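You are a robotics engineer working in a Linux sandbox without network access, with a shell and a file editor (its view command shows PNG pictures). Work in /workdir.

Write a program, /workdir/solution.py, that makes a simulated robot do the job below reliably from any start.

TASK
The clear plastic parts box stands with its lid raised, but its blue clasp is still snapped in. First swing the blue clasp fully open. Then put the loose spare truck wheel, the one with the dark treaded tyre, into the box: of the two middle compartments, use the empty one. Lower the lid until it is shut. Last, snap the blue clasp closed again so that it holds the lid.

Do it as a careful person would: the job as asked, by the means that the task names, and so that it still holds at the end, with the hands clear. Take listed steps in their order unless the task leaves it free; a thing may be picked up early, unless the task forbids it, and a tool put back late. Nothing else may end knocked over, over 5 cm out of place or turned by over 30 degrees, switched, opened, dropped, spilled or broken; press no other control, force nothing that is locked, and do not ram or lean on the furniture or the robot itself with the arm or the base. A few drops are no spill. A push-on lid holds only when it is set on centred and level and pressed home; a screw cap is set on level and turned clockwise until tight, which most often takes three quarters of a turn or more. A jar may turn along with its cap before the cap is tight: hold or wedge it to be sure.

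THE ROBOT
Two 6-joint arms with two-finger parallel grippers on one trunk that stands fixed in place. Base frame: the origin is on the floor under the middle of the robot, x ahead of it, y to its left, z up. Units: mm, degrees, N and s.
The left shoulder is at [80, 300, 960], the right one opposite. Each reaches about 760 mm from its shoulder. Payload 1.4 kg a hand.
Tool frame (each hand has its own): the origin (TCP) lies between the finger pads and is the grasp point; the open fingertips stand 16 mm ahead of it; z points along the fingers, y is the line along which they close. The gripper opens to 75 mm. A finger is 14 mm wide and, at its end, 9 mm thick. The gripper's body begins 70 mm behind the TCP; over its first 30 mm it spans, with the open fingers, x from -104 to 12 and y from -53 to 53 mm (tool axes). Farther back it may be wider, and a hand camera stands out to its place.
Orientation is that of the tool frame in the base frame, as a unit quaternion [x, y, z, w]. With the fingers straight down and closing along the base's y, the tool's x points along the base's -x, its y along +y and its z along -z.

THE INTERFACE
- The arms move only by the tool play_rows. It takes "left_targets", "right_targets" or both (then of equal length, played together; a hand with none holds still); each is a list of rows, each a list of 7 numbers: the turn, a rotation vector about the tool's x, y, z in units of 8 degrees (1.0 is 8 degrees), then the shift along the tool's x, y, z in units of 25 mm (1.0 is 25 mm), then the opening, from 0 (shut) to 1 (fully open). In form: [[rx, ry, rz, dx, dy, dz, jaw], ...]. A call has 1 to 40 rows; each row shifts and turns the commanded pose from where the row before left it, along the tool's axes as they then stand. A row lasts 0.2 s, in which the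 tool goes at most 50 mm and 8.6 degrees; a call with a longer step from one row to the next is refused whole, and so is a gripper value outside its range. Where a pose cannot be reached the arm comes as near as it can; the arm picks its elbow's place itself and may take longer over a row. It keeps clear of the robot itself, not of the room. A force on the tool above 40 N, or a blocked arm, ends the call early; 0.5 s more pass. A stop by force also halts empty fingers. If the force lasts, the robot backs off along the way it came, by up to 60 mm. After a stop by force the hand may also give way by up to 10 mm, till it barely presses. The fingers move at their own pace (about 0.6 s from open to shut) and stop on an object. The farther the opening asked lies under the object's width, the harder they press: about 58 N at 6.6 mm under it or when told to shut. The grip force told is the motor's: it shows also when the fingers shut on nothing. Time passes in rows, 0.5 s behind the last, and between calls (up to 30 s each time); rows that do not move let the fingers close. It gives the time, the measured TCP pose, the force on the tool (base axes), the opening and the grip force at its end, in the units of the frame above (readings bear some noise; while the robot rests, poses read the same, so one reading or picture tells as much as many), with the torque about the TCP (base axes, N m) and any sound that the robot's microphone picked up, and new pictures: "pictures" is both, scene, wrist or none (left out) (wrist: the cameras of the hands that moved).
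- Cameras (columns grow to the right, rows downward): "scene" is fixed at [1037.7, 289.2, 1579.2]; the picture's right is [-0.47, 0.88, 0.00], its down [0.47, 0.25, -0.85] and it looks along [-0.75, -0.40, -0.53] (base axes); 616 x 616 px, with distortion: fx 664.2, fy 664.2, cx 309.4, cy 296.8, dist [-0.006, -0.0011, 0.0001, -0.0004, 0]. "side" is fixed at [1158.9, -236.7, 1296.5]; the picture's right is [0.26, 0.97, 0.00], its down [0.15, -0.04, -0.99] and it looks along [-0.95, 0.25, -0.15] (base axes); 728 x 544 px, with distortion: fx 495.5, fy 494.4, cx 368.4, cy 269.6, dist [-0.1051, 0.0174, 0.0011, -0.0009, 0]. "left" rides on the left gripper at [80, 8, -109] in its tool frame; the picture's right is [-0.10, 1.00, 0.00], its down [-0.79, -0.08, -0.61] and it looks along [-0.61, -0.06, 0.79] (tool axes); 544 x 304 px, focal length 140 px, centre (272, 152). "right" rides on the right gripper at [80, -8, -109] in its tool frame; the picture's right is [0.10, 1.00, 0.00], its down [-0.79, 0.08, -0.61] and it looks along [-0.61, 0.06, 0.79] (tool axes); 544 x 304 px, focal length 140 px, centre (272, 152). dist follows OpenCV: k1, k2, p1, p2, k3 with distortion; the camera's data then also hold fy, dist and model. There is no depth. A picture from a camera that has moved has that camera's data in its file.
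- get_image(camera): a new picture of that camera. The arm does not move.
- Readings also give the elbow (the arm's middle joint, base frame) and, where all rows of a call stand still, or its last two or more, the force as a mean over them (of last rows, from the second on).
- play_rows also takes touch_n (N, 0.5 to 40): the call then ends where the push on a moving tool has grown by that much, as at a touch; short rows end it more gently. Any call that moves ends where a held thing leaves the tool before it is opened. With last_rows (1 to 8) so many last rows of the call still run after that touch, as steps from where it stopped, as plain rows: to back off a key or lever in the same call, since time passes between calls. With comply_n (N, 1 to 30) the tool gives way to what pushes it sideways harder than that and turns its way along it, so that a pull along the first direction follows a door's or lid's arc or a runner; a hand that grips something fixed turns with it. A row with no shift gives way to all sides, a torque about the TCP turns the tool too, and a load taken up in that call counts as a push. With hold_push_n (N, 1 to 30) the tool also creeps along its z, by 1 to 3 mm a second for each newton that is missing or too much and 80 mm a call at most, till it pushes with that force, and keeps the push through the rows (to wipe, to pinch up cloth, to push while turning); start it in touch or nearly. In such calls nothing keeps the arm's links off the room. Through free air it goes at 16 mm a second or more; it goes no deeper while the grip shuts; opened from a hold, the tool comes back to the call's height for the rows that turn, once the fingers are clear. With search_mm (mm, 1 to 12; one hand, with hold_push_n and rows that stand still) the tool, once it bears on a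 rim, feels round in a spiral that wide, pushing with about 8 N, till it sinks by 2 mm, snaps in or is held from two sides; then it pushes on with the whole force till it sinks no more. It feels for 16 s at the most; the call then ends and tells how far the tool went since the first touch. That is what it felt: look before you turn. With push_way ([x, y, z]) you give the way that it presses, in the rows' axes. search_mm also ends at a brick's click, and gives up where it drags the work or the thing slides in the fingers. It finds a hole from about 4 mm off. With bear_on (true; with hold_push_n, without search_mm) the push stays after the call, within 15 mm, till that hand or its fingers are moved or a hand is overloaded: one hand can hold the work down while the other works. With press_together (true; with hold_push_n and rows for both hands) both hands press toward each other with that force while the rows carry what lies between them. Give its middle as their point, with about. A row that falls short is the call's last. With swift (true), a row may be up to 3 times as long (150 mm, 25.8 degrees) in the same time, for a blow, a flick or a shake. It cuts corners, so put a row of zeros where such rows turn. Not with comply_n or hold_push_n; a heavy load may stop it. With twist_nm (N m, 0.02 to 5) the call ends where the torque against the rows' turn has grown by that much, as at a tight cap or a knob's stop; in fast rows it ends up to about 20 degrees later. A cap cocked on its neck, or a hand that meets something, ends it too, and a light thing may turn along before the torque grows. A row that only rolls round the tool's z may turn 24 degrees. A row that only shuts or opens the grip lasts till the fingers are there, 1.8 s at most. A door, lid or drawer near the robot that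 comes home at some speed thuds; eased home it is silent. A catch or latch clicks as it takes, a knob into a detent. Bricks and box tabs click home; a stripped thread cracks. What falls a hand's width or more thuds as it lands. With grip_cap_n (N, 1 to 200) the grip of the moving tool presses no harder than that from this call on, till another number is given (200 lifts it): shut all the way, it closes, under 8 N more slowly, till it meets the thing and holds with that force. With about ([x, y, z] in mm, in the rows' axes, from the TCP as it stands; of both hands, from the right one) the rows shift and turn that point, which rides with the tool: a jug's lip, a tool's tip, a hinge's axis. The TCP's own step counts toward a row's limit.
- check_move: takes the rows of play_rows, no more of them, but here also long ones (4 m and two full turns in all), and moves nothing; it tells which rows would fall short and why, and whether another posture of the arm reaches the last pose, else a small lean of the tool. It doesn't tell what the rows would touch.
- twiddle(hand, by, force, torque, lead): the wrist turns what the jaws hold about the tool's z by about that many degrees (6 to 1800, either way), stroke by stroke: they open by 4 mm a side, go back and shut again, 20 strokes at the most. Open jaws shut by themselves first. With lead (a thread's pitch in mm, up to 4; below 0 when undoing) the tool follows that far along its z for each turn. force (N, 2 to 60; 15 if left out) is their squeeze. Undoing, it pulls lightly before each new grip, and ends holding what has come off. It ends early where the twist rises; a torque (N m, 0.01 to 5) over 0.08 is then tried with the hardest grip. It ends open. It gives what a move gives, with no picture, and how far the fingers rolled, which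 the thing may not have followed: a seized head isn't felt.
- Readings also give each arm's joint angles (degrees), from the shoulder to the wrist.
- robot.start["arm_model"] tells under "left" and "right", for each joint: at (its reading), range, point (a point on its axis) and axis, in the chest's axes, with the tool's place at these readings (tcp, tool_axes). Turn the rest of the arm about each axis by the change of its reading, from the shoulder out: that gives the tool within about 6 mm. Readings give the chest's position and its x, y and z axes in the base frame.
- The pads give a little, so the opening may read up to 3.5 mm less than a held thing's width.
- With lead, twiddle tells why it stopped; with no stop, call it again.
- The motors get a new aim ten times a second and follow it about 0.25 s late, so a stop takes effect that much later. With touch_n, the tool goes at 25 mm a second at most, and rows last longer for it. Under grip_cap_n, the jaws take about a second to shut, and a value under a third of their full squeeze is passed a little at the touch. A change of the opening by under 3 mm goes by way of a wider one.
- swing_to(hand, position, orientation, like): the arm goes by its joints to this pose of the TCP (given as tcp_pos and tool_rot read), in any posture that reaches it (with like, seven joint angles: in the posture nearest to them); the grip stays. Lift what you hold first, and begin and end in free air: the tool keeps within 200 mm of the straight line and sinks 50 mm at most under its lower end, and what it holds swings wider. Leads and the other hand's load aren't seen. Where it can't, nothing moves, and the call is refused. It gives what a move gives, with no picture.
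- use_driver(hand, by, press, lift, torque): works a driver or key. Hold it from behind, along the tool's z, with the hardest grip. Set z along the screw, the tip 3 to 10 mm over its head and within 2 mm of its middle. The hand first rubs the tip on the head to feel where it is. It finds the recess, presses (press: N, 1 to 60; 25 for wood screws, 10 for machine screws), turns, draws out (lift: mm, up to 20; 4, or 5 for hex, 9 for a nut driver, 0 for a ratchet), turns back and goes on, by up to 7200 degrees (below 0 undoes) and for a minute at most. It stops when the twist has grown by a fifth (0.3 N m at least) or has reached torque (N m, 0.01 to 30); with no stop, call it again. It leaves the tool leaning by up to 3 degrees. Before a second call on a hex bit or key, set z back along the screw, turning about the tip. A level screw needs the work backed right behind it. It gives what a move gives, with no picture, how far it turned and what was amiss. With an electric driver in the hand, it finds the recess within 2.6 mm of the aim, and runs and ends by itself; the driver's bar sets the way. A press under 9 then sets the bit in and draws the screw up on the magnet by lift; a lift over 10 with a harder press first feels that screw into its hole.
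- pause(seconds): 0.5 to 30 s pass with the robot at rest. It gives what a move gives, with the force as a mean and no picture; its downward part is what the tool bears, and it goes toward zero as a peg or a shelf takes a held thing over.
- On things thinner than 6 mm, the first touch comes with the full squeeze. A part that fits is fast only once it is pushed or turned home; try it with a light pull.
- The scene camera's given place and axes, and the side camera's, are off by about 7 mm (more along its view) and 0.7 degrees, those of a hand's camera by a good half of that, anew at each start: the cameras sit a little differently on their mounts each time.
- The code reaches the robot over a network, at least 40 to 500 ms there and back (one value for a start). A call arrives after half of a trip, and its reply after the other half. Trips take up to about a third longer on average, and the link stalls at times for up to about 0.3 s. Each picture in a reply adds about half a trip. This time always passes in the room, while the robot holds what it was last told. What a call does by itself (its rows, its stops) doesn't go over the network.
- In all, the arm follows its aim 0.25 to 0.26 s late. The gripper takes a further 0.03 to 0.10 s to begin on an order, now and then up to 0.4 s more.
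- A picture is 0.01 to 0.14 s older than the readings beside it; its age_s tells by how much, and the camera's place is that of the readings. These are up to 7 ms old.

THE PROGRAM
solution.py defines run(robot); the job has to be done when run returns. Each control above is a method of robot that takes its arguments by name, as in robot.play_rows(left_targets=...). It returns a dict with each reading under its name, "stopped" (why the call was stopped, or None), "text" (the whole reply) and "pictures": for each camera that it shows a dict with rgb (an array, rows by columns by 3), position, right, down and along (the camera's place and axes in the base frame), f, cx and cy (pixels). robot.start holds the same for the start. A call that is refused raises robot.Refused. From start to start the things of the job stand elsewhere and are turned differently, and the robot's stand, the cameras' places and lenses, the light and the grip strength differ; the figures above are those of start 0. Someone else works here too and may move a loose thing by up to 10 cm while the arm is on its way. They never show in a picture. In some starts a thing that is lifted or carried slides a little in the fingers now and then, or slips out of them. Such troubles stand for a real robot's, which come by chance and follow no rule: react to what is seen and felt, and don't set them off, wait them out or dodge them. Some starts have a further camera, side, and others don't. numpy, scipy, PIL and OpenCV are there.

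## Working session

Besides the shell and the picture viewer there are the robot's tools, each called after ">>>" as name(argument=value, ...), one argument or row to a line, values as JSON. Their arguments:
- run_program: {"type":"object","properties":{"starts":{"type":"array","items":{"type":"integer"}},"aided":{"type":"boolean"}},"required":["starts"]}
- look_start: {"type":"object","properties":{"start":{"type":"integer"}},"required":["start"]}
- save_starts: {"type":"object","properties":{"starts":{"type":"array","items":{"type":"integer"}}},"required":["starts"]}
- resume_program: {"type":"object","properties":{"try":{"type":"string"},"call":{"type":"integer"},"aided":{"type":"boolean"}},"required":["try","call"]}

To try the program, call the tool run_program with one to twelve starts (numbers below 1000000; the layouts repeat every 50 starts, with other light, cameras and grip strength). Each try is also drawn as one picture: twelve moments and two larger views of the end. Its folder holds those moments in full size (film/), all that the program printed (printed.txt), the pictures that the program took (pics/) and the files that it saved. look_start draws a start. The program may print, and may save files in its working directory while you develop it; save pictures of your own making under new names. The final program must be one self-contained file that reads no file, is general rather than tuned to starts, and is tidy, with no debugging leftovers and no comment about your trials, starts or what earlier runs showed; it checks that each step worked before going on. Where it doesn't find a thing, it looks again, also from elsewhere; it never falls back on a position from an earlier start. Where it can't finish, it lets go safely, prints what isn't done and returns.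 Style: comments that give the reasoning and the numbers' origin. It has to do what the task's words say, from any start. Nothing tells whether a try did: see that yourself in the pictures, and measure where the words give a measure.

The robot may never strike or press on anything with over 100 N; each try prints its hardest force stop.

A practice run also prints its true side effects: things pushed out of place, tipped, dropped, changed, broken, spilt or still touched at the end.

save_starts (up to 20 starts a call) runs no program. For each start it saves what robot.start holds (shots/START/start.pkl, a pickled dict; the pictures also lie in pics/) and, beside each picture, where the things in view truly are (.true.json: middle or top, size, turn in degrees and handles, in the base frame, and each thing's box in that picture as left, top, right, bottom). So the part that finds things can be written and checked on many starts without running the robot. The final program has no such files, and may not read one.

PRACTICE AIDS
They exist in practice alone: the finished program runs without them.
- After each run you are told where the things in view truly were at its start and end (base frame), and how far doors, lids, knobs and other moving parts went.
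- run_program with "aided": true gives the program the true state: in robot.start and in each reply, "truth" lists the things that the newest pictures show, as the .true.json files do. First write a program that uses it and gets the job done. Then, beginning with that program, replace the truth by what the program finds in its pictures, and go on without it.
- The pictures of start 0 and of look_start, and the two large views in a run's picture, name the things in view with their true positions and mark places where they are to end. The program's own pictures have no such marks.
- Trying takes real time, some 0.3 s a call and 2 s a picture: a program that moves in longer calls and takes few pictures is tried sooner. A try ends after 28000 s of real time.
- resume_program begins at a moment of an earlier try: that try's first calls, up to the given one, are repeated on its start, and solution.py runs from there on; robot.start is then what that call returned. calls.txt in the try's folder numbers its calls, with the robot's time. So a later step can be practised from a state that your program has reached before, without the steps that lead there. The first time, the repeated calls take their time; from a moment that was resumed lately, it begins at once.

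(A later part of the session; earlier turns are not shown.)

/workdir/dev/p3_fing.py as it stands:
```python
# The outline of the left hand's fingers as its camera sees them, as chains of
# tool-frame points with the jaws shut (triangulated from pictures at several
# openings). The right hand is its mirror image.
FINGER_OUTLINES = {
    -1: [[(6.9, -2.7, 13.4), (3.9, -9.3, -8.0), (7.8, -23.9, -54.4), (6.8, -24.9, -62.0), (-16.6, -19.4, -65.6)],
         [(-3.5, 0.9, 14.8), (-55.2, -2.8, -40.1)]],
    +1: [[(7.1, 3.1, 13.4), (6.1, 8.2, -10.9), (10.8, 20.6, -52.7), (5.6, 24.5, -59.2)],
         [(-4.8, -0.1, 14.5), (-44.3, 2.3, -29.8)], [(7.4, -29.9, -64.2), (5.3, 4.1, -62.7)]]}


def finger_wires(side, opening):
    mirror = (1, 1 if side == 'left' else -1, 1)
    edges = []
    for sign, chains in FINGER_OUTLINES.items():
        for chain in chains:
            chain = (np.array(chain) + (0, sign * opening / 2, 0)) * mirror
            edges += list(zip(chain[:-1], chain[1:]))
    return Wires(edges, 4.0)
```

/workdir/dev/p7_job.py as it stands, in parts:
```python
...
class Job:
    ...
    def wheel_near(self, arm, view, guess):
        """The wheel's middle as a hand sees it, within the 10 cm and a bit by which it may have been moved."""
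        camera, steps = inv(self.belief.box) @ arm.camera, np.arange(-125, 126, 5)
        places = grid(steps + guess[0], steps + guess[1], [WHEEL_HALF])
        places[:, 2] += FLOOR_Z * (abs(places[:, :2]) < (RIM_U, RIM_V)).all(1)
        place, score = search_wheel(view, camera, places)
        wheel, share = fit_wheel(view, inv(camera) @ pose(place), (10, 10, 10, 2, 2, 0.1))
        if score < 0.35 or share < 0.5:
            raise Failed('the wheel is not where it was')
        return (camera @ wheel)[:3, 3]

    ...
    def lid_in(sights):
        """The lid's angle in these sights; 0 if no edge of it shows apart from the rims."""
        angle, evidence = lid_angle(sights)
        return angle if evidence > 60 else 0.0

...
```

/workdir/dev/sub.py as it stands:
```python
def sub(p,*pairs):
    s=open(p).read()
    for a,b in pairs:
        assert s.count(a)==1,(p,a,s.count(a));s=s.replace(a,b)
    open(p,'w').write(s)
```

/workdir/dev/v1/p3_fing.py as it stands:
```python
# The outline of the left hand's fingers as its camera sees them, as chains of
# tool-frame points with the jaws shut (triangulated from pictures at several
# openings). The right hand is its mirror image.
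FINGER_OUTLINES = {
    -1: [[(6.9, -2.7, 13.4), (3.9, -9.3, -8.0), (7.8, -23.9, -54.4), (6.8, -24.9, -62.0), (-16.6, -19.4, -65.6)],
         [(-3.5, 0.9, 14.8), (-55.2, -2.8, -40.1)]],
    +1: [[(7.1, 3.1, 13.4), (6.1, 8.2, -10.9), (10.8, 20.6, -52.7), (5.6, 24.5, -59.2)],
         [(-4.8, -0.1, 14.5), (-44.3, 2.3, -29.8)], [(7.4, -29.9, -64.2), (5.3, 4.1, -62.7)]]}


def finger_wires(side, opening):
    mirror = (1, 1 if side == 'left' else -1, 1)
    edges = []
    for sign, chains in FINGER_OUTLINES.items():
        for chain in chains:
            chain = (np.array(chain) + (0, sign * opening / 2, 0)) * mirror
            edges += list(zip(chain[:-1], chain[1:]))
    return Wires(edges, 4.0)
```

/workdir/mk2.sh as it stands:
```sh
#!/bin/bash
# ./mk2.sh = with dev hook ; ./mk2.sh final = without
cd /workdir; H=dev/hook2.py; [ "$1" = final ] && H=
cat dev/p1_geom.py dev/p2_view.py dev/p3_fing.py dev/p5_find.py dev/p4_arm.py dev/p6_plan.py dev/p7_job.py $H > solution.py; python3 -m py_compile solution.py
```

```bash
cd /workdir && cat dev/p4_arm.py dev/p6_plan.py dev/hook2.py dev/sumry.py dev/sub.py dev/lib.py
```

```text
# -------------------------------------------------------------------- arms

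SIDES = ('left', 'right')
OPEN_JAW = 75.0


def hand_axes(yaw, pitch, roll=0.0):
    """Tool axes with the fingers leaning `pitch` from straight down toward `yaw`."""
    return turn('z', yaw) @ turn('y', 180 - pitch) @ turn('z', roll)


def between(a, b, shift, spin):
    """Poses on the straight way from a to b, at most `shift` mm and `spin` degrees apart."""
    move, rotation = b[:3, 3] - a[:3, 3], step_of(inv(a) @ b)[3:]
    n = int(np.ceil(max(np.linalg.norm(move) / shift, np.linalg.norm(rotation) / spin, 1e-3)))
    return [pose(a[:3, 3] + move * k / n, a[:3, :3] @ motion(np.r_[0, 0, 0, rotation * k / n])[:3, :3])
            for k in range(1, n + 1)]


def slopes(move):
    """How a pose that is the identity at x = 0 moves with each of six inputs."""
    return np.array([step_of(move(x)) for x in 0.01 * np.eye(6)]).T / 0.01


class Chain:
    """An arm's kinematics, to pick poses and ways that its joints can take."""

    def __init__(self, start, side):
        model = start['arm_model'][side]
        chest = pose(start['chest position'], np.array(start['chest axes']).T)
        self.used = [i for i, axis in enumerate(model['axis']) if any(axis)]
        self.axes = unit(np.array(model['axis'])[self.used] @ chest[:3, :3].T)
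        self.points = apply(chest, model['point'])[self.used]
        self.rest = np.array(model['at'])[self.used]
        self.low, self.high = np.array(model['range'])[self.used].T
        self.tool = chest @ pose(model['tcp'], Rotation.from_matrix(np.array(model['tool_axes']).T).as_matrix())
        self.base = self.points[0]

    def forward(self, joints):
        """The tool's pose, and each joint's axis and place."""
        turns = Rotation.from_rotvec(self.axes * (joints - self.rest)[:, None], degrees=True).as_matrix()
        T, axes, points = np.eye(4), [], []
        for R, axis, point in zip(turns, self.axes, self.points):
            axes.append(T[:3, :3] @ axis)
            points.append(apply(T, point))
            T = T @ pose(point - R @ point, R)
        return T @ self.tool, np.array(axes), np.array(points)

    def solve(self, goal):
        """Joints for a pose, and the degrees left to the nearest limit (below 0: out of reach)."""
        joints = self.rest.copy()
        joints[0] += self.axes[0, 2] * wrap(heading(goal[:3, 3] - self.base) - heading(self.tool[:3, 3] - self.base))
        for _ in range(25):
            T, axes, points = self.forward(joints)
            # A radian counts as 200 mm, the length of the hand.
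            miss = np.r_[goal[:3, 3] - T[:3, 3], 200 * np.radians(step_of(goal @ inv(T))[3:])]
            if np.linalg.norm(miss) < 0.1:
                return joints, min((joints - self.low).min(), (self.high - joints).min())
            J = np.vstack([np.cross(axes, T[:3, 3] - points).T, 200 * axes.T])
            change = np.degrees(np.linalg.solve(J.T @ J + 30 * np.eye(6), J.T @ miss))
            joints = joints + change * min(1, 25 / abs(change).max())
        return joints, -np.linalg.norm(miss)

    def outward(self, tool, distance):
        """A pose moved level, straight away from the shoulder."""
        return pose(distance * unit((tool[:3, 3] - self.base) * (1, 1, 0))) @ tool

    def bent(self, tool):
        """The pose, drawn in if need be. The elbow is straight at 14 degrees, and flops within 12 of that."""
        for _ in range(10):
            if self.solve(tool)[0][2] > 26:
                break
            tool = self.outward(tool, -2)
        return tool


class Belief:
    """The box's pose and the arms' reading errors, kept in a Kalman filter.

    The state is the box's shift and heading in its own frame and, for each arm,
    the offsets of its six joints and a small further motion of the tool.
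    """

    JOINTS = {'left': slice(4, 10), 'right': slice(16, 22)}
    TOOLS = {'left': slice(10, 16), 'right': slice(22, 28)}

    def __init__(self):
        self.box = None
        self.offsets = {side: np.zeros(6) for side in SIDES}
        self.rests = {side: np.eye(4) for side in SIDES}
        # The tool is 2 to 6 degrees off but only some mm, so the wrist's joints are off the most.
        arm = [0.7, 0.7, 0.9, 2.0, 2.0, 2.0] + [3.0] * 3 + [0.7] * 3
        self.covariance = np.diag([0.0] * 4 + 2 * arm) ** 2

    def restart(self, box):
        """Begin anew from a fixed camera's find; 7 mm and 0.7 degrees at a metre make some 15 mm."""
        self.box = pose(box[:3, 3], turn('z', heading(box[:3, 0])))
        self.covariance[:4], self.covariance[:, :4] = 0, 0
        self.covariance[:4, :4] = np.diag([15.0, 15.0, 10.0, 1.5]) ** 2

    @staticmethod
    def slide(shift):
        """The covariance of the box sliding by about `shift` mm, and turning about its far end by as much."""
        return np.diag([shift, shift, 0, shift / 4] + [0] * 24) ** 2

    def doubt(self, shift):
        self.covariance += self.slide(shift)

    def observe(self, arm, view, slides):
        """Fit the box in a hand's picture and learn from it. False if it is not there.

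        `slides` are the distances by which the box may have slid, the likeliest first.
        """
        side, tool = arm.side, self.TOOLS[arm.side]
        # Play and sag change with the posture: by some 3 mm and 0.8 degrees where the joints turn by 50.
        change = min(1 + arm.turned_since_look() / 25, 5)
        self.covariance[tool, tool] += np.diag([change] * 3 + [change / 4] * 3) ** 2
        # H turns a change of the state into the box's motion as the tool sees it.
        in_tool = inv(arm.pose) @ self.box
        H = np.zeros((6, 28))
        H[:, :4] = slopes(lambda x: in_tool @ motion(x) @ inv(in_tool))[:, (0, 1, 2, 5)]
        H[:, self.JOINTS[side]] = -slopes(lambda x: inv(arm.error) @ arm.error_at(arm.joints, x))
        H[:, tool] = -np.eye(6)
        fits, widen = [], 1.3
        for rank, shift in enumerate(slides):
            prior = self.covariance + self.slide(shift)
            if rank:
                # The play in a joint may also have gone over to its other side.
                prior[tool, tool] += np.diag([5.0] * 3 + [1.3] * 3) ** 2
            root = np.linalg.cholesky(H @ prior @ H.T)
            x, left, found, share = view.fit(lambda x: inv(arm.mount) @ motion(x @ root.T) @ in_tool, [widen] * 6, TRAY)
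            # Half or more of the rims show, a little less through the shut lid. A wider search must do better.
            if found > 200 and share > (0.5 if rank else 0.4):
                fits.append((found * 0.93 ** rank - 3 * x @ x, prior, root @ x, root @ left @ root.T / widen ** 2))
        if not fits:
            return False
        _, prior, seen, left = max(fits, key=lambda fit: fit[0])
        expected = H @ prior @ H.T
        gain = prior @ H.T @ np.linalg.inv(expected)
        change = gain @ seen
        self.covariance = prior - gain @ (expected - left) @ gain.T
        self.box = self.box @ pose(change[:3], turn('z', change[3]))
        for name in SIDES:
            self.offsets[name] += change[self.JOINTS[name]]
            self.rests[name] = self.rests[name] @ motion(change[self.TOOLS[name]])
        # What the linear update leaves over goes to this tool, so that the fit holds exactly.
        self.rests[side] = self.rests[side] @ inv(arm.pose) @ self.box @ inv(motion(seen) @ in_tool)
        return True


class Arm:
    """One arm. Goals are true poses in the base frame; the belief turns them into readings."""

    def __init__(self, robot, side, belief):
        self.robot, self.side, self.belief = robot, side, belief
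        self.sign = 1 if side == 'left' else -1
        self.chain = Chain(robot.start, side)
        self.heard = ''
        self.take(robot.start)
        self.aim, self.jaw, self.joints_at_look = self.read.copy(), OPEN_JAW, self.joints
        # The camera sits some 4 mm off its given place in the tool; the empty fingers' outline shows by how much.
        view = View(robot.start['pictures'][side], outline_lines)
        self.given_mount = inv(self.read) @ view.pose
        x, _, _, share = view.fit(lambda x: inv(self.given_mount) @ motion(x), (4, 3, 4, 0.3, 0.3, 0.3),
                                  finger_wires(side, self.opening))
        self.mount = inv(motion(x * (share > 0.5))) @ self.given_mount

    def take(self, reply):
        side = self.side
        self.read = pose(reply[side + '_tcp_pos'], Rotation.from_quat(reply[side + '_tool_rot']).as_matrix())
        self.opening = reply[side + '_gripper_width']
        self.joints = np.array(reply[side + '_joint angles'])[self.chain.used]
        self.heard += str(reply.get('heard') or '')

    def error_at(self, joints, change=0):
        """The motion from the tool's read pose to its true one."""
        true = self.chain.forward(joints + self.belief.offsets[self.side] + change)[0]
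        return inv(self.chain.forward(joints)[0]) @ true @ self.belief.rests[self.side]

    @property
    def error(self):
        return self.error_at(self.joints)

    @property
    def pose(self):
        return self.read @ self.error

    @property
    def camera(self):
        return self.pose @ self.mount

    def solve(self, goal):
        """The joints' readings at a goal, and the degrees left to the nearest limit."""
        joints, margin = self.chain.solve(goal @ inv(self.belief.rests[self.side]))
        return joints - self.belief.offsets[self.side], margin

    def play(self, aims, jaw=None, **options):
        """Send the aim along these poses."""
        self.jaw = self.jaw if jaw is None else jaw
        aims = [self.chain.bent(aim) for aim in aims]
        for first in range(0, len(aims), 40):
            rows = []
            for before, aim in zip([self.aim] + aims[first:], aims[first:first + 40]):
                step = step_of(inv(before) @ aim)
                rows.append([*(step[3:] / 8).tolist(), *(step[:3] / 25).tolist(), self.jaw / OPEN_JAW])
            try:
                reply = self.robot.play_rows(**{self.side + '_targets': rows}, **options)
            except self.robot.Refused as refusal:
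                raise Failed(f'a move was refused ({refusal})') from refusal
            self.take(reply)
            remarks = [reply[key] for key in reply if key.startswith(self.side + ' hand')]
            if reply['stopped'] or remarks:
                # After a stop, or a row that fell short, the robot's aim is where the tool is.
                self.aim = self.read.copy()
                raise Failed(f'the {self.side} arm stopped ({reply["stopped"] or remarks[0]})')
            self.aim = aim

    def steer(self, readings, speed, jaw):
        aims = [self.aim]
        for reading in readings:
            aims += between(aims[-1], reading, speed, min(7.0, speed / 1.5))
        self.play(aims[1:], jaw)

    def reading_at(self, goal):
        return goal @ inv(self.error_at(self.solve(goal)[0]))

    def follow(self, goals, speed=25.0, jaw=None):
        """Straight from goal to goal, `speed` mm a row."""
        self.steer([self.reading_at(goal) for goal in goals], speed, jaw)

    def travel(self, goal, jaw=None):
        """Through free air by the joints, so that no limit is met on the way."""
        start, end = self.chain.solve(self.aim)[0], self.solve(goal)[0]
        n = int(abs(end - start).max() / 3.5) + 2
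        eased = (1 - np.cos(np.linspace(0, np.pi, n + 1)[1:])) / 2
        self.steer([self.chain.forward(start + (end - start) * s)[0] for s in eased], 40.0, jaw)

    def grip(self, jaw, force=200, rows=4):
        self.play([self.aim] * rows, jaw, grip_cap_n=force)

    def nudge(self, shift, speed=8.0):
        """Shift the aim, keeping whatever lead it has over the soft joints."""
        self.play(between(self.aim, pose(shift) @ self.aim, speed, 7.0))

    def settle(self, goal, tolerance=1.0, tries=5, speed=8.0):
        """Work off the few mm by which friction leaves the tool short of a goal."""
        for _ in range(tries):
            miss = goal[:3, 3] - self.pose[:3, 3]
            if np.linalg.norm(miss) < tolerance:
                break
            self.nudge(miss * min(0.9, 8 / np.linalg.norm(miss)), speed)

    def turned_since_look(self):
        before, self.joints_at_look = self.joints_at_look, self.joints
        return np.linalg.norm(self.joints - before)

    def view(self):
        view = View(self.robot.get_image(camera=self.side)['pictures'][self.side])
        # The arm creeps by up to a mm after its last reading; the picture tells where it is now.
        self.read = view.pose @ inv(self.given_mount)
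        return view


# ---------------------------------------------------------------- planning

# In tool axes: the middle of the fingertips, their corner on the side away
# from the camera, and the spot between the pads that meets the tyre.
TIP, TIP_CORNER, GRASP = np.array([(1, 0, 14.0), (-5, 0, 14.5), (1, 0, 10.5)])
CAMERA, CAMERA_RADIUS = np.array([80.0, 0, -109]), 24.0
# The jaws let the wheel go 3 mm a side wider than it is.
RELEASE_JAW = 2 * WHEEL_RADIUS + 6
# The wheel's middle while it is carried: its underside is then 26 mm over the rims.
CARRY_Z = 76.0
# Wide enough for the lid to lie loose between the fingers when they dip most.
FORK_JAW = 28.0
# Degrees kept from the joints' limits, since the readings are that much off.
JOINT_MARGIN = 3
# The mm of stretch that an arm is to keep in reserve: enough for all errors if it can be had, else less.
SPARES = (25, 15, 5)


def holding(point, yaw, pitch, spot=GRASP):
    """The tool's pose that puts a spot of the fingers on a point."""
    return pose(point, hand_axes(yaw, pitch)) @ pose(-spot)


def hand_points(jaw):
    """The fingers' outer edges and the front of the gripper's body, in tool axes."""
    edges = [[(7, 3, 14.5), (7, 9, -9.5)], [(7, 9, -9.5), (9, 24, -55)], [(-5, 2, 14.5), (-55, 3, -40)]]
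    finger = np.vstack([Wires(edges, 5.0).points, np.array(edges)[:, 0]]) + (0, jaw / 2, 0)
    return np.vstack([finger, finger * (1, -1, 1), grid((-104, -45, 12), (-53, 0, 53), (-70, -100))])


def clearance(tools, jaw, lid):
    """For tool poses in the box frame: the least gap from the hand to walls, clasp, lid and bench."""
    points = apply(np.array(tools), np.vstack([hand_points(jaw), CAMERA]))

    def gap(points, low, high):
        return np.linalg.norm(np.maximum(np.maximum(low - points, points - high), 0), axis=-1)

    gaps = [gap(points, np.minimum(*edge) - (1.2, 1.2, 36), np.maximum(*edge) + 1.2)
            for edge in tray_edges() if edge[0][2] > FOOT_Z]
    gaps.append(gap(points, PIVOT - (4, 11, 8), PIVOT + (24, 11, 22)))
    gaps.append(gap(apply(inv(lid_pose(lid)), points), np.array([0, -90, -2]), (295, 90, 2)))
    gaps = np.minimum(np.min(gaps, 0), points[..., 2] + 1)
    gaps[:, -1] -= CAMERA_RADIUS
    return gaps.min(1)


def release_point(compartment, yaw, pitch, spot, lid):
    """The cost of letting the wheel go into a compartment with the hand held so, and the best point for it.

    Wheel and fingers should both stay 7 mm from the walls, and must stay 5.
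    Where that is not to be had low down, the wheel is let go a little higher.
    """
    offsets = grid(np.arange(-10, 11, 2.5), np.arange(-7.5, 8, 2.5), np.arange(4, 23, 3.0))
    points = compartment + offsets + (0, 0, WHEEL_HALF)
    room = (COMPARTMENT_SIZE / 2 - WHEEL_RADIUS - abs(offsets[:, :2])).min(1)
    tools = motion(np.c_[points, 0 * points]) @ holding((0, 0, 0), yaw, pitch, spot)
    gaps = np.minimum(clearance(tools, RELEASE_JAW, lid), room)
    costs = offsets[:, 2] - 4 * np.minimum(gaps, 7) + 100 * (gaps < 5)
    return costs.min(), points[costs.argmin()]


def lower_tip_at(point, yaw, slant):
    """The tool's pose with the jaws one above the other, dipping by `slant`, and the lower one's tip at a point."""
    return pose(point, hand_axes(yaw, 90 - slant, -90)) @ pose((0, -FORK_JAW / 2, -15))


def fork(angle):
    """The tool's pose, in the box frame, with the lid's side edge lying on the lower finger.

    At the top the fingers lie flat along the lid, which the wrist reaches best,
    and their tips are 24 mm in from the edge. Lower down they dip toward the
    box by up to 40 degrees, to keep the hand off the bench, and are 17 mm in.
    """
    slant = np.interp(angle, (18, 50, 80), (40, 15, 0))
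    depth = np.interp(angle, (18, 50), (17, 24))
    tip = (255, 90 - depth, -1.2 - depth * np.tan(np.radians(slant)))
    return lid_pose(angle) @ lower_tip_at(tip, np.interp(angle, (35, 75), (-90, -105)), slant)


def wedge(depth, height):
    """The end of the fork's way: the lower tip `depth` mm in from the side wall and `height` over the rim."""
    return lower_tip_at((111, 90 - depth, 36 + height), -90, 40)




# ---- dev hook
import pickle, traceback
np.set_printoptions(precision=1, suppress=True, linewidth=200)
LOG=[];_F=open('dbg.txt','w');TR={};REC=[None]
def say(*a): print(*a,file=_F,flush=True)
class Rec:
    def __init__(s,robot):
        s._r=robot;s.start=robot.start;s.Refused=robot.Refused;LOG.append(dict(robot.start,call='start',n=0));s.n=0;REC[0]=s;s.note(robot.start)
    def note(s,r):
        for x in r.get('truth',[]): TR[x['name']]=x
    def __getattr__(s,name):
        f=getattr(s._r,name)
        def g(**k):
            r=f(**k);s.n+=1;LOG.append(dict(r,call=name,args=k,n=s.n));s.note(r)
            ex={a:b for a,b in r.items() if not any(a.endswith(e) for e in('tcp_pos','tool_rot','contact_force','ft_torque','gripper_width','gripper_force','joint angles','elbow','mean force','z of')) and a not in('text','pictures','truth','time_s','chest position','chest axes','taken') and b}
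            if ex: say('   !call',s.n,ex)
            return r
        return g
def state():
    if not TR: return ''
    g=lambda n,k:TR.get(n,{}).get(k);b=TR['clear parts box'];B=pose([*b['centre'][:2],860],turn('z',b['yaw']-90))
    w=g('spare truck wheel','centre')
    return '| c %s l %s box %s %s w %s'%(g('parts box clasp','now'),g('parts box lid','now'),b['centre'][:2],b['yaw'],w and apply(inv(B),w))
def short(x):
    if isinstance(x,Arm): return x.side[0].upper()
    if isinstance(x,(View,dict)): return '.'
    if isinstance(x,np.ndarray): return '.' if x.ndim>1 else str(x)
    if isinstance(x,(tuple,list)): return '('+' '.join(short(y) for y in x)+')'
    if isinstance(x,(float,np.floating)): return '%.3g'%x
    return str(x)
def trace(owner,name,extra=None):
    f=owner[name] if isinstance(owner,dict) else getattr(owner,name)
    def g(*a,**k):
        try: r=f(*a,**k)
        except Exception as e: say(REC[0].n,name,'RAISED',repr(e)[:150]);raise
        say(REC[0].n,name,short([x for x in a if not isinstance(x,Job)]),'->',short(r),extra(*a) if extra else '')
        return r
    if isinstance(owner,dict): owner[name]=g
    else: setattr(owner,name,g)
FITS=[];_fit=View.fit
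def fit2(v,*a):
    r=_fit(v,*a);FITS.append(r);return r
View.fit=fit2
_obs=Belief.observe
def obs2(b,arm,view,slides):
    FITS.clear();p0=(inv(b.box)@arm.pose)[:3,3];ok=_obs(b,arm,view,slides);p=(inv(b.box)@arm.pose)[:3,3]
    LOG[-1]['belief']=(b.box.copy(),arm.camera)
    say(REC[0].n,'obs',arm.side[0],int(ok),'/'.join('%d:%.2f'%f[2:] for f in FITS),'n%.1f'%np.linalg.norm(FITS[0][0]),'d',p-p0,'at',p.round(),state());return ok
Belief.observe=obs2
_fw=fit_wheel
def fit_wheel(*a):
    r=_fw(*a);say(REC[0].n,'fit_wheel d',step_of(inv(a[1])@r[0])[:5],'%.2f'%r[1]);return r
for n in ('plan_carry','find_wheel','wheel_near','swing_clasp','push_clasp','carry','open_clasp','stow_wheel','lower_lid','snap_clasp','find_box'): trace(Job,n)
trace(Arm,'grip',lambda a,*r:'w %.1f'%a.opening)
for n in ('lid_angle','clasp_angle','search_box','search_wheel'): trace(globals(),n)
_run=run
def run(robot):
    try: _run(Rec(robot))
    except Exception: say(traceback.format_exc());print('CRASH',traceback.format_exc()[-300:])
    finally: pickle.dump(LOG,open('log.pkl','wb'))
# sumry.py run-prefix : one line per try
import glob,re,sys,pickle
for d in sorted(glob.glob(f'/workdir/runs/{sys.argv[1]}*')):
    t=open(d+'/dbg.txt').read();L=t.splitlines()
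    g=lambda k:[l for l in L if k in l]
    cl=[re.search(r'-> \((\S+) (\S+)\)',l).groups() for l in g(' clasp_angle ')]
    lid=[re.search(r'-> \((\S+) (\S+)\)',l).groups() for l in g(' lid_angle ')]
    ob=[l.split() for l in g(' obs ')];sh=[max(float(x.split(':')[1]) for x in o[4].split('/')) for o in ob if o[3]=='1']
    print(d.split('/')[-1],'clasp',' '.join(a for a,b in cl),'m%.2f'%min([float(b) for a,b in cl] or [0]),'lid',' '.join('%s:%.0f'%(a,float(b)) for a,b in lid),
      'obs %d/%d %.2f'%(len(sh),len(ob),min(sh or [0])),'plan',[re.search(r'-> \((\S+ \S+)',l).group(1) for l in g(' plan_carry ') if '->' in l],
      [re.sub(r"[{}':]|heard",'',l[9:]).strip()[:70] for l in g('!call')])
def sub(p,*pairs):
    s=open(p).read()
    for a,b in pairs:
        assert s.count(a)==1,(p,a,s.count(a));s=s.replace(a,b)
    open(p,'w').write(s)
for f in ['p1_geom','p2_view','p3_fing','p5_find','p4_arm','p6_plan','p7_job','dbg']: exec(open(f'/workdir/dev/{f}.py').read())
```

```bash
cd /workdir && python3 - <<'E'
exec(open('dev/sub.py').read())
sub('dev/p7_job.py',
 ("""        return angle if evidence > 60 else 0.0""","""        # An edge of the lid makes 150 px or more; lines seen through the clear box make up to 60.
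        return angle if evidence > 90 else 0.0"""),
 ("if score < 0.35 or share < 0.5:","if score < 0.35 or share < 0.35:"))
E
./mk2.sh
```

```text
(no output)
```

>>> run_program(
  starts=[108,110,111,113,116,118,119,120,122,123,124,126],
)

```text
start 108: the program ran to its end; ended at 517 s after 144 calls; force stops 0; side effects: none; picture: runs/015_start108/film.png
truly, at the start (base frame, mm): parts box clasp middle [453.0, 53.0, 891.0], turned to 0.0 degrees (shut 0.0, open 70.0); spare truck wheel middle [519.0, 243.0, 874.0], turned -64.0 degrees; middle right compartment top [538.0, -74.0, 863.0], turned -148.0 degrees; parts box lid middle [646.0, -162.0, 1042.0], turned to 85.0 degrees (shut 0.0, open 105.0); washer middle [490.0, 41.0, 865.0], turned -147.0 degrees; nut middle [575.0, 79.0, 868.0], turned -147.0 degrees; washer middle [485.0, -28.0, 865.0], turned -147.0 degrees; nut middle [564.0, 54.0, 868.0], turned -122.0 degrees; clear parts box middle [576.0, -50.0, 878.0], turned -148.0 degrees; washer middle [487.0, 7.0, 865.0], turned -147.0 degrees; blue spare wheel hub middle [662.0, -132.0, 873.0], turned -127.0 degrees; nut middle [554.0, 28.0, 868.0], turned -97.0 degrees; ball bearing middle [608.0, -42.0, 867.0], turned -147.0 degrees; grey spare wheel hub middle [667.0, -82.0, 873.0], turned -147.0 degrees; sponge middle [745.0, -350.0, 876.0]; ball bearing middle [622.0, -9.0, 867.0], turned -147.0 degrees
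truly, at the end (base frame, mm): parts box clasp middle [450.0, 53.0, 891.0], turned to 0.0 degrees (shut 0.0, open 70.0); spare truck wheel middle [540.0, -75.0, 878.0], turned -76.0 degrees; middle right compartment top [536.0, -73.0, 863.0], turned -148.0 degrees; parts box lid middle [573.0, -47.0, 898.0], turned to -0.0 degrees (shut 0.0, open 105.0)
truly, parts that move: parts box clasp turns from 0 (shut) to 70 (open) degrees: 0 at the start, 0 to 70 on the way, 0 at the end; parts box lid turns from 0 (shut) to 105 (open) degrees: 85 at the start, -0 to 85 on the way, -0 at the end
Done.

start 110: the program ran to its end; ended at 663 s after 176 calls; force stops 0; side effects: none; picture: runs/015_start110/film.png
truly, at the start (base frame, mm): parts box clasp middle [407.0, -18.0, 891.0], turned to 0.0 degrees (shut 0.0, open 70.0); spare truck wheel middle [585.0, 260.0, 874.0], turned -74.0 degrees; middle right compartment top [492.0, -145.0, 863.0], turned -148.0 degrees; parts box lid middle [600.0, -233.0, 1042.0], turned to 85.0 degrees (shut 0.0, open 105.0); washer middle [439.0, -99.0, 865.0], turned -147.0 degrees; washer middle [441.0, -64.0, 865.0], turned -147.0 degrees; clear parts box middle [530.0, -121.0, 878.0], turned -148.0 degrees; washer middle [444.0, -30.0, 865.0], turned -147.0 degrees; ball bearing middle [562.0, -113.0, 867.0], turned -147.0 degrees; nut middle [529.0, 8.0, 868.0], turned -147.0 degrees; blue spare wheel hub middle [616.0, -203.0, 873.0], turned -127.0 degrees; nut middle [508.0, -43.0, 868.0], turned -97.0 degrees; nut middle [518.0, -17.0, 868.0], turned -122.0 degrees; grey spare wheel hub middle [621.0, -153.0, 873.0], turned -147.0 degrees; ball bearing middle [576.0, -80.0, 867.0], turned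 -147.0 degrees; failed grey print with shifted layers middle [706.0, 531.0, 867.0], turned 164.0 degrees
truly, at the end (base frame, mm): parts box clasp middle [404.0, -19.0, 891.0], turned to 0.0 degrees (shut 0.0, open 70.0); spare truck wheel middle [493.0, -139.0, 878.0], turned -62.0 degrees; middle right compartment top [491.0, -145.0, 863.0], turned -147.0 degrees; parts box lid middle [527.0, -119.0, 898.0], turned to -0.0 degrees (shut 0.0, open 105.0); washer middle [438.0, -99.0, 865.0], turned -146.0 degrees; clear parts box middle [529.0, -120.0, 878.0], turned -147.0 degrees; washer middle [440.0, -64.0, 865.0], turned -146.0 degrees; blue spare wheel hub middle [616.0, -201.0, 873.0], turned -126.0 degrees
truly, parts that move: parts box clasp turns from 0 (shut) to 70 (open) degrees: 0 at the start, 0 to 70 on the way, 0 at the end; parts box lid turns from 0 (shut) to 105 (open) degrees: 85 at the start, -0 to 85 on the way, -0 at the end
Done.

start 111: the program ran to its end; ended at 638 s after 167 calls; force stops 0; side effects: none; picture: runs/015_start111/film.png
truly, at the start (base frame, mm): parts box clasp middle [407.0, -56.0, 891.0], turned to 0.0 degrees (shut 0.0, open 70.0); spare truck wheel middle [623.0, 80.0, 874.0], turned 71.0 degrees; middle right compartment top [492.0, -183.0, 863.0], turned -148.0 degrees; parts box lid middle [600.0, -271.0, 1042.0], turned to 85.0 degrees (shut 0.0, open 105.0); washer middle [439.0, -137.0, 865.0], turned -147.0 degrees; washer middle [441.0, -102.0, 865.0], turned -147.0 degrees; clear parts box middle [530.0, -159.0, 878.0], turned -148.0 degrees; washer middle [444.0, -68.0, 865.0], turned -147.0 degrees; ball bearing middle [562.0, -151.0, 867.0], turned -147.0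 degrees; nut middle [508.0, -81.0, 868.0], turned -97.0 degrees; blue spare wheel hub middle [616.0, -241.0, 873.0], turned -127.0 degrees; nut middle [518.0, -55.0, 868.0], turned -122.0 degrees; ball bearing middle [576.0, -118.0, 867.0], turned -147.0 degrees; grey spare wheel hub middle [621.0, -191.0, 873.0], turned -147.0 degrees; nut middle [529.0, -30.0, 868.0], turned -147.0 degrees; failed grey print with shifted layers middle [706.0, 531.0, 867.0], turned 164.0 degrees
truly, at the end (base frame, mm): parts box clasp middle [413.0, -59.0, 891.0], turned to 0.0 degrees (shut 0.0, open 70.0); spare truck wheel middle [506.0, -189.0, 878.0], turned 36.0 degrees; middle right compartment top [497.0, -187.0, 863.0], turned -149.0 degrees; parts box lid middle [534.0, -162.0, 898.0], turned to -0.0 degrees (shut 0.0, open 105.0); washer middle [444.0, -141.0, 865.0], turned -147.0 degrees; washer middle [447.0, -106.0, 865.0], turned -147.0 degrees; clear parts box middle [535.0, -164.0, 878.0], turned -149.0 degrees; blue spare wheel hub middle [621.0, -246.0, 873.0], turned -127.0 degrees; washer middle [449.0, -72.0, 865.0], turned -147.0 degrees; ball bearing middle [567.0, -156.0, 867.0], turned -147.0 degrees; grey spare wheel hub middle [625.0, -196.0, 873.0], turned -147.0 degrees; nut middle [514.0, -85.0, 868.0], turned -97.0 degrees
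truly, parts that move: parts box clasp turns from 0 (shut) to 70 (open) degrees: 0 at the start, 0 to 70 on the way, 0 at the end; parts box lid turns from 0 (shut) to 105 (open) degrees: 85 at the start, -0 to 85 on the way, -0 at the end
Done.

start 113: the program ran to its end; ended at 530 s after 148 calls; force stops 0; side effects: none; picture: runs/015_start113/film.png
truly, at the start (base frame, mm): parts box clasp middle [407.0, 173.0, 891.0], turned to 0.0 degrees (shut 0.0, open 70.0); spare truck wheel middle [638.0, 414.0, 874.0], turned 161.0 degrees; middle right compartment top [492.0, 46.0, 863.0], turned -148.0 degrees; parts box lid middle [600.0, -42.0, 1042.0], turned to 85.0 degrees (shut 0.0, open 105.0); washer middle [444.0, 161.0, 865.0], turned -147.0 degrees; nut middle [529.0, 199.0, 868.0], turned -147.0 degrees; nut middle [518.0, 174.0, 868.0], turned -122.0 degrees; washer middle [441.0, 127.0, 865.0], turned -147.0 degrees; nut middle [508.0, 148.0, 868.0], turned -97.0 degrees; washer middle [439.0, 92.0, 865.0], turned -147.0 degrees; ball bearing middle [576.0, 111.0, 867.0], turned -147.0 degrees; clear parts box middle [530.0, 70.0, 878.0], turned -148.0 degrees; ball bearing middle [562.0, 78.0, 867.0], turned -147.0 degrees; grey spare wheel hub middle [621.0, 38.0, 873.0], turned -147.0 degrees; sponge middle [745.0, -300.0, 876.0]; white USB test lamp middle [747.0, 301.0, 864.0], turned 105.0 degrees
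truly, at the end (base frame, mm): parts box clasp middle [416.0, 171.0, 891.0], turned to 0.0 degrees (shut 0.0, open 70.0); spare truck wheel middle [508.0, 45.0, 878.0], turned 147.0 degrees; middle right compartment top [499.0, 43.0, 863.0], turned -149.0 degrees; parts box lid middle [536.0, 68.0, 898.0], turned to -0.0 degrees (shut 0.0, open 105.0); washer middle [451.0, 158.0, 865.0], turned -147.0 degrees; nut middle [536.0, 195.0, 868.0], turned -147.0 degrees; washer middle [449.0, 124.0, 865.0], turned -147.0 degrees; nut middle [526.0, 170.0, 868.0], turned -122.0 degrees; nut middle [515.0, 145.0, 868.0], turned -97.0 degrees; washer middle [446.0, 90.0, 865.0], turned -147.0 degrees
truly, parts that move: parts box clasp turns from 0 (shut) to 70 (open) degrees: 0 at the start, 0 to 70 on the way, 0 at the end; parts box lid turns from 0 (shut) to 105 (open) degrees: 85 at the start, -0 to 85 on the way, -0 at the end; right catch of the spare battery slides from 0 (shut) to 3 (open) mm: -0 at the start, -0 to -0 on the way, -0 at the end; left catch of the spare battery slides from 0 (shut) to 3 (open) mm: -0 at the start, -0 to -0 on the way, -0 at the end
Done.

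start 116: the program ran to its end; ended at 500 s after 152 calls; force stops 0; side effects: none; picture: runs/015_start116/film.png
truly, at the start (base frame, mm): parts box clasp middle [407.0, -92.0, 891.0], turned to 0.0 degrees (shut 0.0, open 70.0); spare truck wheel middle [516.0, 51.0, 874.0], turned 166.0 degrees; middle right compartment top [492.0, -219.0, 863.0], turned -148.0 degrees; parts box lid middle [600.0, -307.0, 1042.0], turned to 85.0 degrees (shut 0.0, open 105.0); washer middle [439.0, -173.0, 865.0], turned -147.0 degrees; clear parts box middle [530.0, -195.0, 878.0], turned -148.0 degrees; washer middle [441.0, -138.0, 865.0], turned -147.0 degrees; ball bearing middle [562.0, -187.0, 867.0], turned -147.0 degrees; washer middle [444.0, -104.0, 865.0], turned -147.0 degrees; nut middle [508.0, -117.0, 868.0], turned -97.0 degrees; blue spare wheel hub middle [616.0, -277.0, 873.0], turned -127.0 degrees; ball bearing middle [576.0, -154.0, 867.0], turned -147.0 degrees; grey spare wheel hub middle [621.0, -227.0, 873.0], turned -147.0 degrees; nut middle [518.0, -91.0, 868.0], turned -122.0 degrees; nut middle [529.0, -66.0, 868.0], turned -147.0 degrees; sponge middle [745.0, -350.0, 876.0]
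truly, at the end (base frame, mm): parts box clasp middle [410.0, -89.0, 891.0], turned to 0.0 degrees (shut 0.0, open 70.0); spare truck wheel middle [501.0, -219.0, 878.0], turned 123.0 degrees; middle right compartment top [493.0, -217.0, 863.0], turned -149.0 degrees; parts box lid middle [530.0, -192.0, 898.0], turned to -0.0 degrees (shut 0.0, open 105.0); washer middle [441.0, -170.0, 865.0], turned -147.0 degrees; washer middle [443.0, -136.0, 865.0], turned -147.0 degrees; clear parts box middle [532.0, -193.0, 878.0], turned -149.0 degrees; blue spare wheel hub middle [617.0, -276.0, 873.0], turned -127.0 degrees; washer middle [446.0, -101.0, 865.0], turned -147.0 degrees; ball bearing middle [563.0, -186.0, 867.0], turned -147.0 degrees; nut middle [510.0, -115.0, 868.0], turned -97.0 degrees; grey spare wheel hub middle [622.0, -226.0, 873.0], turned -147.0 degrees; ball bearing middle [578.0, -153.0, 867.0], turned -147.0 degrees; nut middle [521.0, -90.0, 868.0], turned -122.0 degrees
truly, parts that move: parts box clasp turns from 0 (shut) to 70 (open) degrees: 0 at the start, 0 to 70 on the way, 0 at the end; parts box lid turns from 0 (shut) to 105 (open) degrees: 85 at the start, -0 to 86 on the way, -0 at the end
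Done.

start 118: the program ran to its end; ended at 519 s after 144 calls; force stops 0; side effects: none; picture: runs/015_start118/film.png
truly, at the start (base frame, mm): parts box clasp middle [407.0, 59.0, 891.0], turned to 0.0 degrees (shut 0.0, open 70.0); spare truck wheel middle [470.0, 260.0, 874.0], turned -21.0 degrees; middle right compartment top [492.0, -68.0, 863.0], turned -148.0 degrees; parts box lid middle [600.0, -156.0, 1042.0], turned to 85.0 degrees (shut 0.0, open 105.0); nut middle [529.0, 85.0, 868.0], turned -147.0 degrees; washer middle [444.0, 47.0, 865.0], turned -147.0 degrees; nut middle [518.0, 60.0, 868.0], turned -122.0 degrees; blue spare wheel hub middle [616.0, -126.0, 873.0], turned -127.0 degrees; washer middle [439.0, -22.0, 865.0], turned -147.0 degrees; nut middle [508.0, 34.0, 868.0], turned -97.0 degrees; clear parts box middle [530.0, -44.0, 878.0], turned -148.0 degrees; washer middle [441.0, 13.0, 865.0], turned -147.0 degrees; ball bearing middle [562.0, -36.0, 867.0], turned -147.0 degrees; grey spare wheel hub middle [621.0, -76.0, 873.0], turned -147.0 degrees; ball bearing middle [576.0, -3.0, 867.0], turned -147.0 degrees; failed grey print with shifted layers middle [706.0, 481.0, 867.0], turned 164.0 degrees
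truly, at the end (base frame, mm): parts box clasp middle [415.0, 59.0, 891.0], turned to 0.0 degrees (shut 0.0, open 70.0); spare truck wheel middle [498.0, -68.0, 878.0], turned -31.0 degrees; middle right compartment top [498.0, -70.0, 863.0], turned -149.0 degrees; parts box lid middle [535.0, -45.0, 898.0], turned to -0.0 degrees (shut 0.0, open 105.0); washer middle [450.0, 46.0, 865.0], turned -147.0 degrees; nut middle [535.0, 82.0, 868.0], turned -147.0 degrees; failed grey print with shifted layers middle [706.0, 481.0, 867.0], turned 164.0 degrees
truly, parts that move: parts box clasp turns from 0 (shut) to 70 (open) degrees: 0 at the start, 0 to 70 on the way, 0 at the end; parts box lid turns from 0 (shut) to 105 (open) degrees: 85 at the start, -0 to 85 on the way, -0 at the end
Done.

start 119: the program ran to its end; ended at 562 s after 142 calls; force stops 0; side effects: none; picture: runs/015_start119/film.png
truly, at the start (base frame, mm): parts box clasp middle [457.0, 114.0, 891.0], turned to 0.0 degrees (shut 0.0, open 70.0); spare truck wheel middle [652.0, 320.0, 874.0], turned -147.0 degrees; middle right compartment top [542.0, -13.0, 863.0], turned -148.0 degrees; parts box lid middle [650.0, -101.0, 1042.0], turned to 85.0 degrees (shut 0.0, open 105.0); washer middle [494.0, 102.0, 865.0], turned -147.0 degrees; nut middle [579.0, 140.0, 868.0], turned -147.0 degrees; washer middle [491.0, 68.0, 865.0], turned -147.0 degrees; nut middle [568.0, 115.0, 868.0], turned -122.0 degrees; nut middle [558.0, 89.0, 868.0], turned -97.0 degrees; washer middle [489.0, 33.0, 865.0], turned -147.0 degrees; ball bearing middle [626.0, 52.0, 867.0], turned -147.0 degrees; clear parts box middle [580.0, 11.0, 878.0], turned -148.0 degrees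; blue spare wheel hub middle [666.0, -71.0, 873.0], turned -127.0 degrees; ball bearing middle [612.0, 19.0, 867.0], turned -147.0 degrees; grey spare wheel hub middle [671.0, -21.0, 873.0], turned -147.0 degrees; sponge middle [795.0, -350.0, 876.0]
truly, at the end (base frame, mm): parts box clasp middle [457.0, 111.0, 891.0], turned to 0.0 degrees (shut 0.0, open 70.0); spare truck wheel middle [549.0, -14.0, 878.0], turned -151.0 degrees; middle right compartment top [543.0, -15.0, 863.0], turned -148.0 degrees; parts box lid middle [580.0, 11.0, 898.0], turned to -0.0 degrees (shut 0.0, open 105.0); washer middle [493.0, 99.0, 865.0], turned -146.0 degrees
truly, parts that move: parts box clasp turns from 0 (shut) to 70 (open) degrees: 0 at the start, 0 to 70 on the way, 0 at the end; parts box lid turns from 0 (shut) to 105 (open) degrees: 85 at the start, -0 to 85 on the way, -0 at the end
Done.

start 120: the simulator could not run this start; take another

start 122: the simulator could not run this start; take another

start 123: the program ran to its end; ended at 544 s after 138 calls; force stops 0; side effects: none; picture: runs/015_start123/film.png
truly, at the start (base frame, mm): parts box clasp middle [357.0, -25.0, 891.0], turned to 0.0 degrees (shut 0.0, open 70.0); spare truck wheel middle [436.0, 127.0, 874.0], turned -120.0 degrees; middle right compartment top [442.0, -152.0, 863.0], turned -148.0 degrees; parts box lid middle [550.0, -240.0, 1042.0], turned to 85.0 degrees (shut 0.0, open 105.0); washer middle [389.0, -106.0, 865.0], turned -147.0 degrees; washer middle [391.0, -71.0, 865.0], turned -147.0 degrees; clear parts box middle [480.0, -128.0, 878.0], turned -148.0 degrees; ball bearing middle [512.0, -120.0, 867.0], turned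 -147.0 degrees; blue spare wheel hub middle [566.0, -210.0, 873.0], turned -127.0 degrees; washer middle [394.0, -37.0, 865.0], turned -147.0 degrees; nut middle [458.0, -50.0, 868.0], turned -97.0 degrees; grey spare wheel hub middle [571.0, -160.0, 873.0], turned -147.0 degrees; ball bearing middle [526.0, -87.0, 867.0], turned -147.0 degrees; nut middle [479.0, 1.0, 868.0], turned -147.0 degrees; nut middle [468.0, -24.0, 868.0], turned -122.0 degrees; white USB test lamp middle [697.0, 103.0, 864.0], turned 105.0 degrees
truly, at the end (base frame, mm): parts box clasp middle [366.0, -31.0, 891.0], turned to 0.0 degrees (shut 0.0, open 70.0); spare truck wheel middle [459.0, -162.0, 878.0], turned -179.0 degrees; middle right compartment top [450.0, -159.0, 863.0], turned -149.0 degrees; parts box lid middle [487.0, -134.0, 898.0], turned to -0.0 degrees (shut 0.0, open 105.0); washer middle [397.0, -113.0, 865.0], turned -147.0 degrees; clear parts box middle [489.0, -136.0, 878.0], turned -149.0 degrees; blue spare wheel hub middle [574.0, -218.0, 873.0], turned -127.0 degrees; washer middle [399.0, -78.0, 865.0], turned -147.0 degrees; ball bearing middle [519.0, -128.0, 867.0], turned -147.0 degrees; failed grey print with shifted layers middle [656.0, 581.0, 867.0], turned 164.0 degrees; grey spare wheel hub middle [578.0, -168.0, 873.0], turned -147.0 degrees; washer middle [401.0, -44.0, 865.0], turned -147.0 degrees
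truly, parts that move: parts box clasp turns from 0 (shut) to 70 (open) degrees: 0 at the start, 0 to 70 on the way, 0 at the end; parts box lid turns from 0 (shut) to 105 (open) degrees: 85 at the start, -0 to 85 on the way, -0 at the end
Done.

start 124: the program did not end by itself; ended at 86 s after 34 calls; force stops 0; side effects: parts box clasp is still touched; picture: runs/015_start124/film.png
truly, at the start (base frame, mm): parts box clasp middle [357.0, -60.0, 891.0], turned to 0.0 degrees (shut 0.0, open 70.0); spare truck wheel middle [413.0, 87.0, 874.0], turned -118.0 degrees; middle right compartment top [442.0, -187.0, 863.0], turned -148.0 degrees; parts box lid middle [550.0, -275.0, 1042.0], turned to 85.0 degrees (shut 0.0, open 105.0); washer middle [389.0, -141.0, 865.0], turned -147.0 degrees; washer middle [391.0, -106.0, 865.0], turned -147.0 degrees; clear parts box middle [480.0, -163.0, 878.0], turned -148.0 degrees; washer middle [394.0, -72.0, 865.0], turned -147.0 degrees; ball bearing middle [512.0, -155.0, 867.0], turned -147.0 degrees; nut middle [458.0, -85.0, 868.0], turned -97.0 degrees; blue spare wheel hub middle [566.0, -245.0, 873.0], turned -127.0 degrees; ball bearing middle [526.0, -122.0, 867.0], turned -147.0 degrees; grey spare wheel hub middle [571.0, -195.0, 873.0], turned -147.0 degrees; nut middle [468.0, -59.0, 868.0], turned -122.0 degrees; nut middle [479.0, -34.0, 868.0], turned -147.0 degrees; white USB test lamp middle [697.0, 68.0, 864.0], turned 105.0 degrees
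truly, at the end (base frame, mm): parts box clasp middle [357.0, -57.0, 879.0], turned to 69.9 degrees (shut 0.0, open 70.0); spare truck wheel middle [413.0, 87.0, 874.0], turned -118.0 degrees; middle right compartment top [444.0, -188.0, 863.0], turned -148.0 degrees; parts box lid middle [551.0, -276.0, 1042.0], turned to 84.6 degrees (shut 0.0, open 105.0); washer middle [395.0, -73.0, 865.0], turned -146.0 degrees; washer middle [393.0, -108.0, 865.0], turned -147.0 degrees; washer middle [391.0, -142.0, 865.0], turned -147.0 degrees; nut middle [460.0, -86.0, 868.0], turned -97.0 degrees; nut middle [470.0, -61.0, 868.0], turned -122.0 degrees; nut middle [480.0, -36.0, 868.0], turned -147.0 degrees; clear parts box middle [482.0, -164.0, 878.0], turned -148.0 degrees; ball bearing middle [528.0, -123.0, 867.0], turned -147.0 degrees; ball bearing middle [514.0, -156.0, 867.0], turned -147.0 degrees; grey spare wheel hub middle [572.0, -196.0, 873.0], turned -147.0 degrees; blue spare wheel hub middle [568.0, -246.0, 873.0], turned -127.0 degrees; white USB test lamp middle [697.0, 68.0, 864.0], turned 105.0 degrees
truly, parts that move: parts box clasp turns from 0 (shut) to 70 (open) degrees: 0 at the start, 0 to 70 on the way, 69.9 at the end; parts box lid turns from 0 (shut) to 105 (open) degrees: 85 at the start, 84.6 to 85 on the way, 84.6 at the end

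start 126: the program ran to its end; ended at 645 s after 182 calls; force stops 0; side effects: none; picture: runs/015_start126/film.png
truly, at the start (base frame, mm): parts box clasp middle [407.0, -60.0, 891.0], turned to 0.0 degrees (shut 0.0, open 70.0); spare truck wheel middle [499.0, 141.0, 874.0], turned 130.0 degrees; middle right compartment top [492.0, -187.0, 863.0], turned -148.0 degrees; parts box lid middle [600.0, -275.0, 1042.0], turned to 85.0 degrees (shut 0.0, open 105.0); washer middle [439.0, -141.0, 865.0], turned -147.0 degrees; washer middle [441.0, -106.0, 865.0], turned -147.0 degrees; clear parts box middle [530.0, -163.0, 878.0], turned -148.0 degrees; washer middle [444.0, -72.0, 865.0], turned -147.0 degrees; ball bearing middle [562.0, -155.0, 867.0], turned -147.0 degrees; nut middle [508.0, -85.0, 868.0], turned -97.0 degrees; blue spare wheel hub middle [616.0, -245.0, 873.0], turned -127.0 degrees; nut middle [518.0, -59.0, 868.0], turned -122.0 degrees; ball bearing middle [576.0, -122.0, 867.0], turned -147.0 degrees; grey spare wheel hub middle [621.0, -195.0, 873.0], turned -147.0 degrees; nut middle [529.0, -34.0, 868.0], turned -147.0 degrees; white USB test lamp middle [747.0, 68.0, 864.0], turned 105.0 degrees
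truly, at the end (base frame, mm): parts box clasp middle [417.0, -67.0, 891.0], turned to 0.0 degrees (shut 0.0, open 70.0); spare truck wheel middle [508.0, -193.0, 878.0], turned 79.0 degrees; middle right compartment top [501.0, -194.0, 863.0], turned -148.0 degrees; parts box lid middle [538.0, -169.0, 898.0], turned to -0.0 degrees (shut 0.0, open 105.0); washer middle [448.0, -147.0, 865.0], turned -147.0 degrees; washer middle [450.0, -112.0, 865.0], turned -147.0 degrees; clear parts box middle [539.0, -171.0, 878.0], turned -148.0 degrees; blue spare wheel hub middle [625.0, -253.0, 873.0], turned -127.0 degrees; washer middle [453.0, -78.0, 865.0], turned -147.0 degrees; ball bearing middle [570.0, -162.0, 867.0], turned -147.0 degrees; grey spare wheel hub middle [629.0, -203.0, 873.0], turned -147.0 degrees; nut middle [517.0, -92.0, 868.0], turned -97.0 degrees
truly, parts that move: parts box clasp turns from 0 (shut) to 70 (open) degrees: 0 at the start, 0 to 70 on the way, 0 at the end; parts box lid turns from 0 (shut) to 105 (open) degrees: 85 at the start, -0 to 85 on the way, -0 at the end
Done.
```

```bash
cd /workdir && ls -la runs/015_start124 runs/015_start120 runs/015_start122 2>&1 | head -40; tail -5 runs/015_start124/dbg.txt | cut -c1-200; cat runs/015_start124/printed.txt; tail -3 runs/015_start124/calls.txt | cut -c1-300; free -m; df -h /workdir /tmp | head; du -sh runs; nproc
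```

```text
runs/015_start120:
total 88
drwxr-xr-x  4 agent agent  4096 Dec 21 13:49 .
drwxr-xr-x 42 agent agent  4096 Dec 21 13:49 ..
drwxr-xr-x  2 agent agent  4096 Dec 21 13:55 .link
-rw-r--r--  1 agent agent   385 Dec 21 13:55 dbg.txt
drwxr-xr-x  2 agent agent  4096 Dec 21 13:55 pics
-rw-r--r--  1 agent agent     0 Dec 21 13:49 printed.txt
-rw-r--r--  1 agent agent 66508 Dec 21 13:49 solution.py

runs/015_start122:
total 88
drwxr-xr-x  4 agent agent  4096 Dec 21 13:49 .
drwxr-xr-x 42 agent agent  4096 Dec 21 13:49 ..
drwxr-xr-x  2 agent agent  4096 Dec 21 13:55 .link
-rw-r--r--  1 agent agent   471 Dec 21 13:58 dbg.txt
drwxr-xr-x  2 agent agent  4096 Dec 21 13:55 pics
-rw-r--r--  1 agent agent     0 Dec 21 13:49 printed.txt
-rw-r--r--  1 agent agent 66508 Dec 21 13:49 solution.py

runs/015_start124:
total 1148
drwxr-xr-x  4 agent agent    4096 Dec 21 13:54 .
drwxr-xr-x 42 agent agent    4096 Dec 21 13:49 ..
-rw-r--r--  1 agent agent     669 Jan  1  1970 calls.txt
-rw-r--r--  1 agent agent     642 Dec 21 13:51 dbg.txt
drwxr-xr-x  2 agent agent    4096 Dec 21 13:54 film
-rw-r--r--  1 agent agent 1078174 Jan  1  1970 film.png
drwxr-xr-x  2 agent agent    4096 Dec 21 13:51 pics
-rw-r--r--  1 agent agent       0 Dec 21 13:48 printed.txt
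-rw-r--r--  1 agent agent   66508 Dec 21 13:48 solution.py
24 grip (L 0 8 6) -> None w 21.6
26 grip (L 42) -> None w 41.7
28 swing_clasp (34 36 20 10) -> 70 
30 obs l 1 593:0.80/593:0.80/593:0.80 n0.4 d [0.5 1.  0.2] at [186.  52. 103.] 
30 clasp_angle (. . 70) -> (70 0.947) 
32 82.1 s play_rows
33 83.1 s play_rows
34 86.3 s play_rows
               total        used        free      shared  buff/cache   available
Mem:            3991         358        3314          13         539        3632
Swap:              0           0           0
Filesystem      Size  Used Avail Use% Mounted on
/dev/vda        252G  2.7G   79G   4% /
/dev/vda        252G  2.7G   79G   4% /
1.1G	runs
2
```

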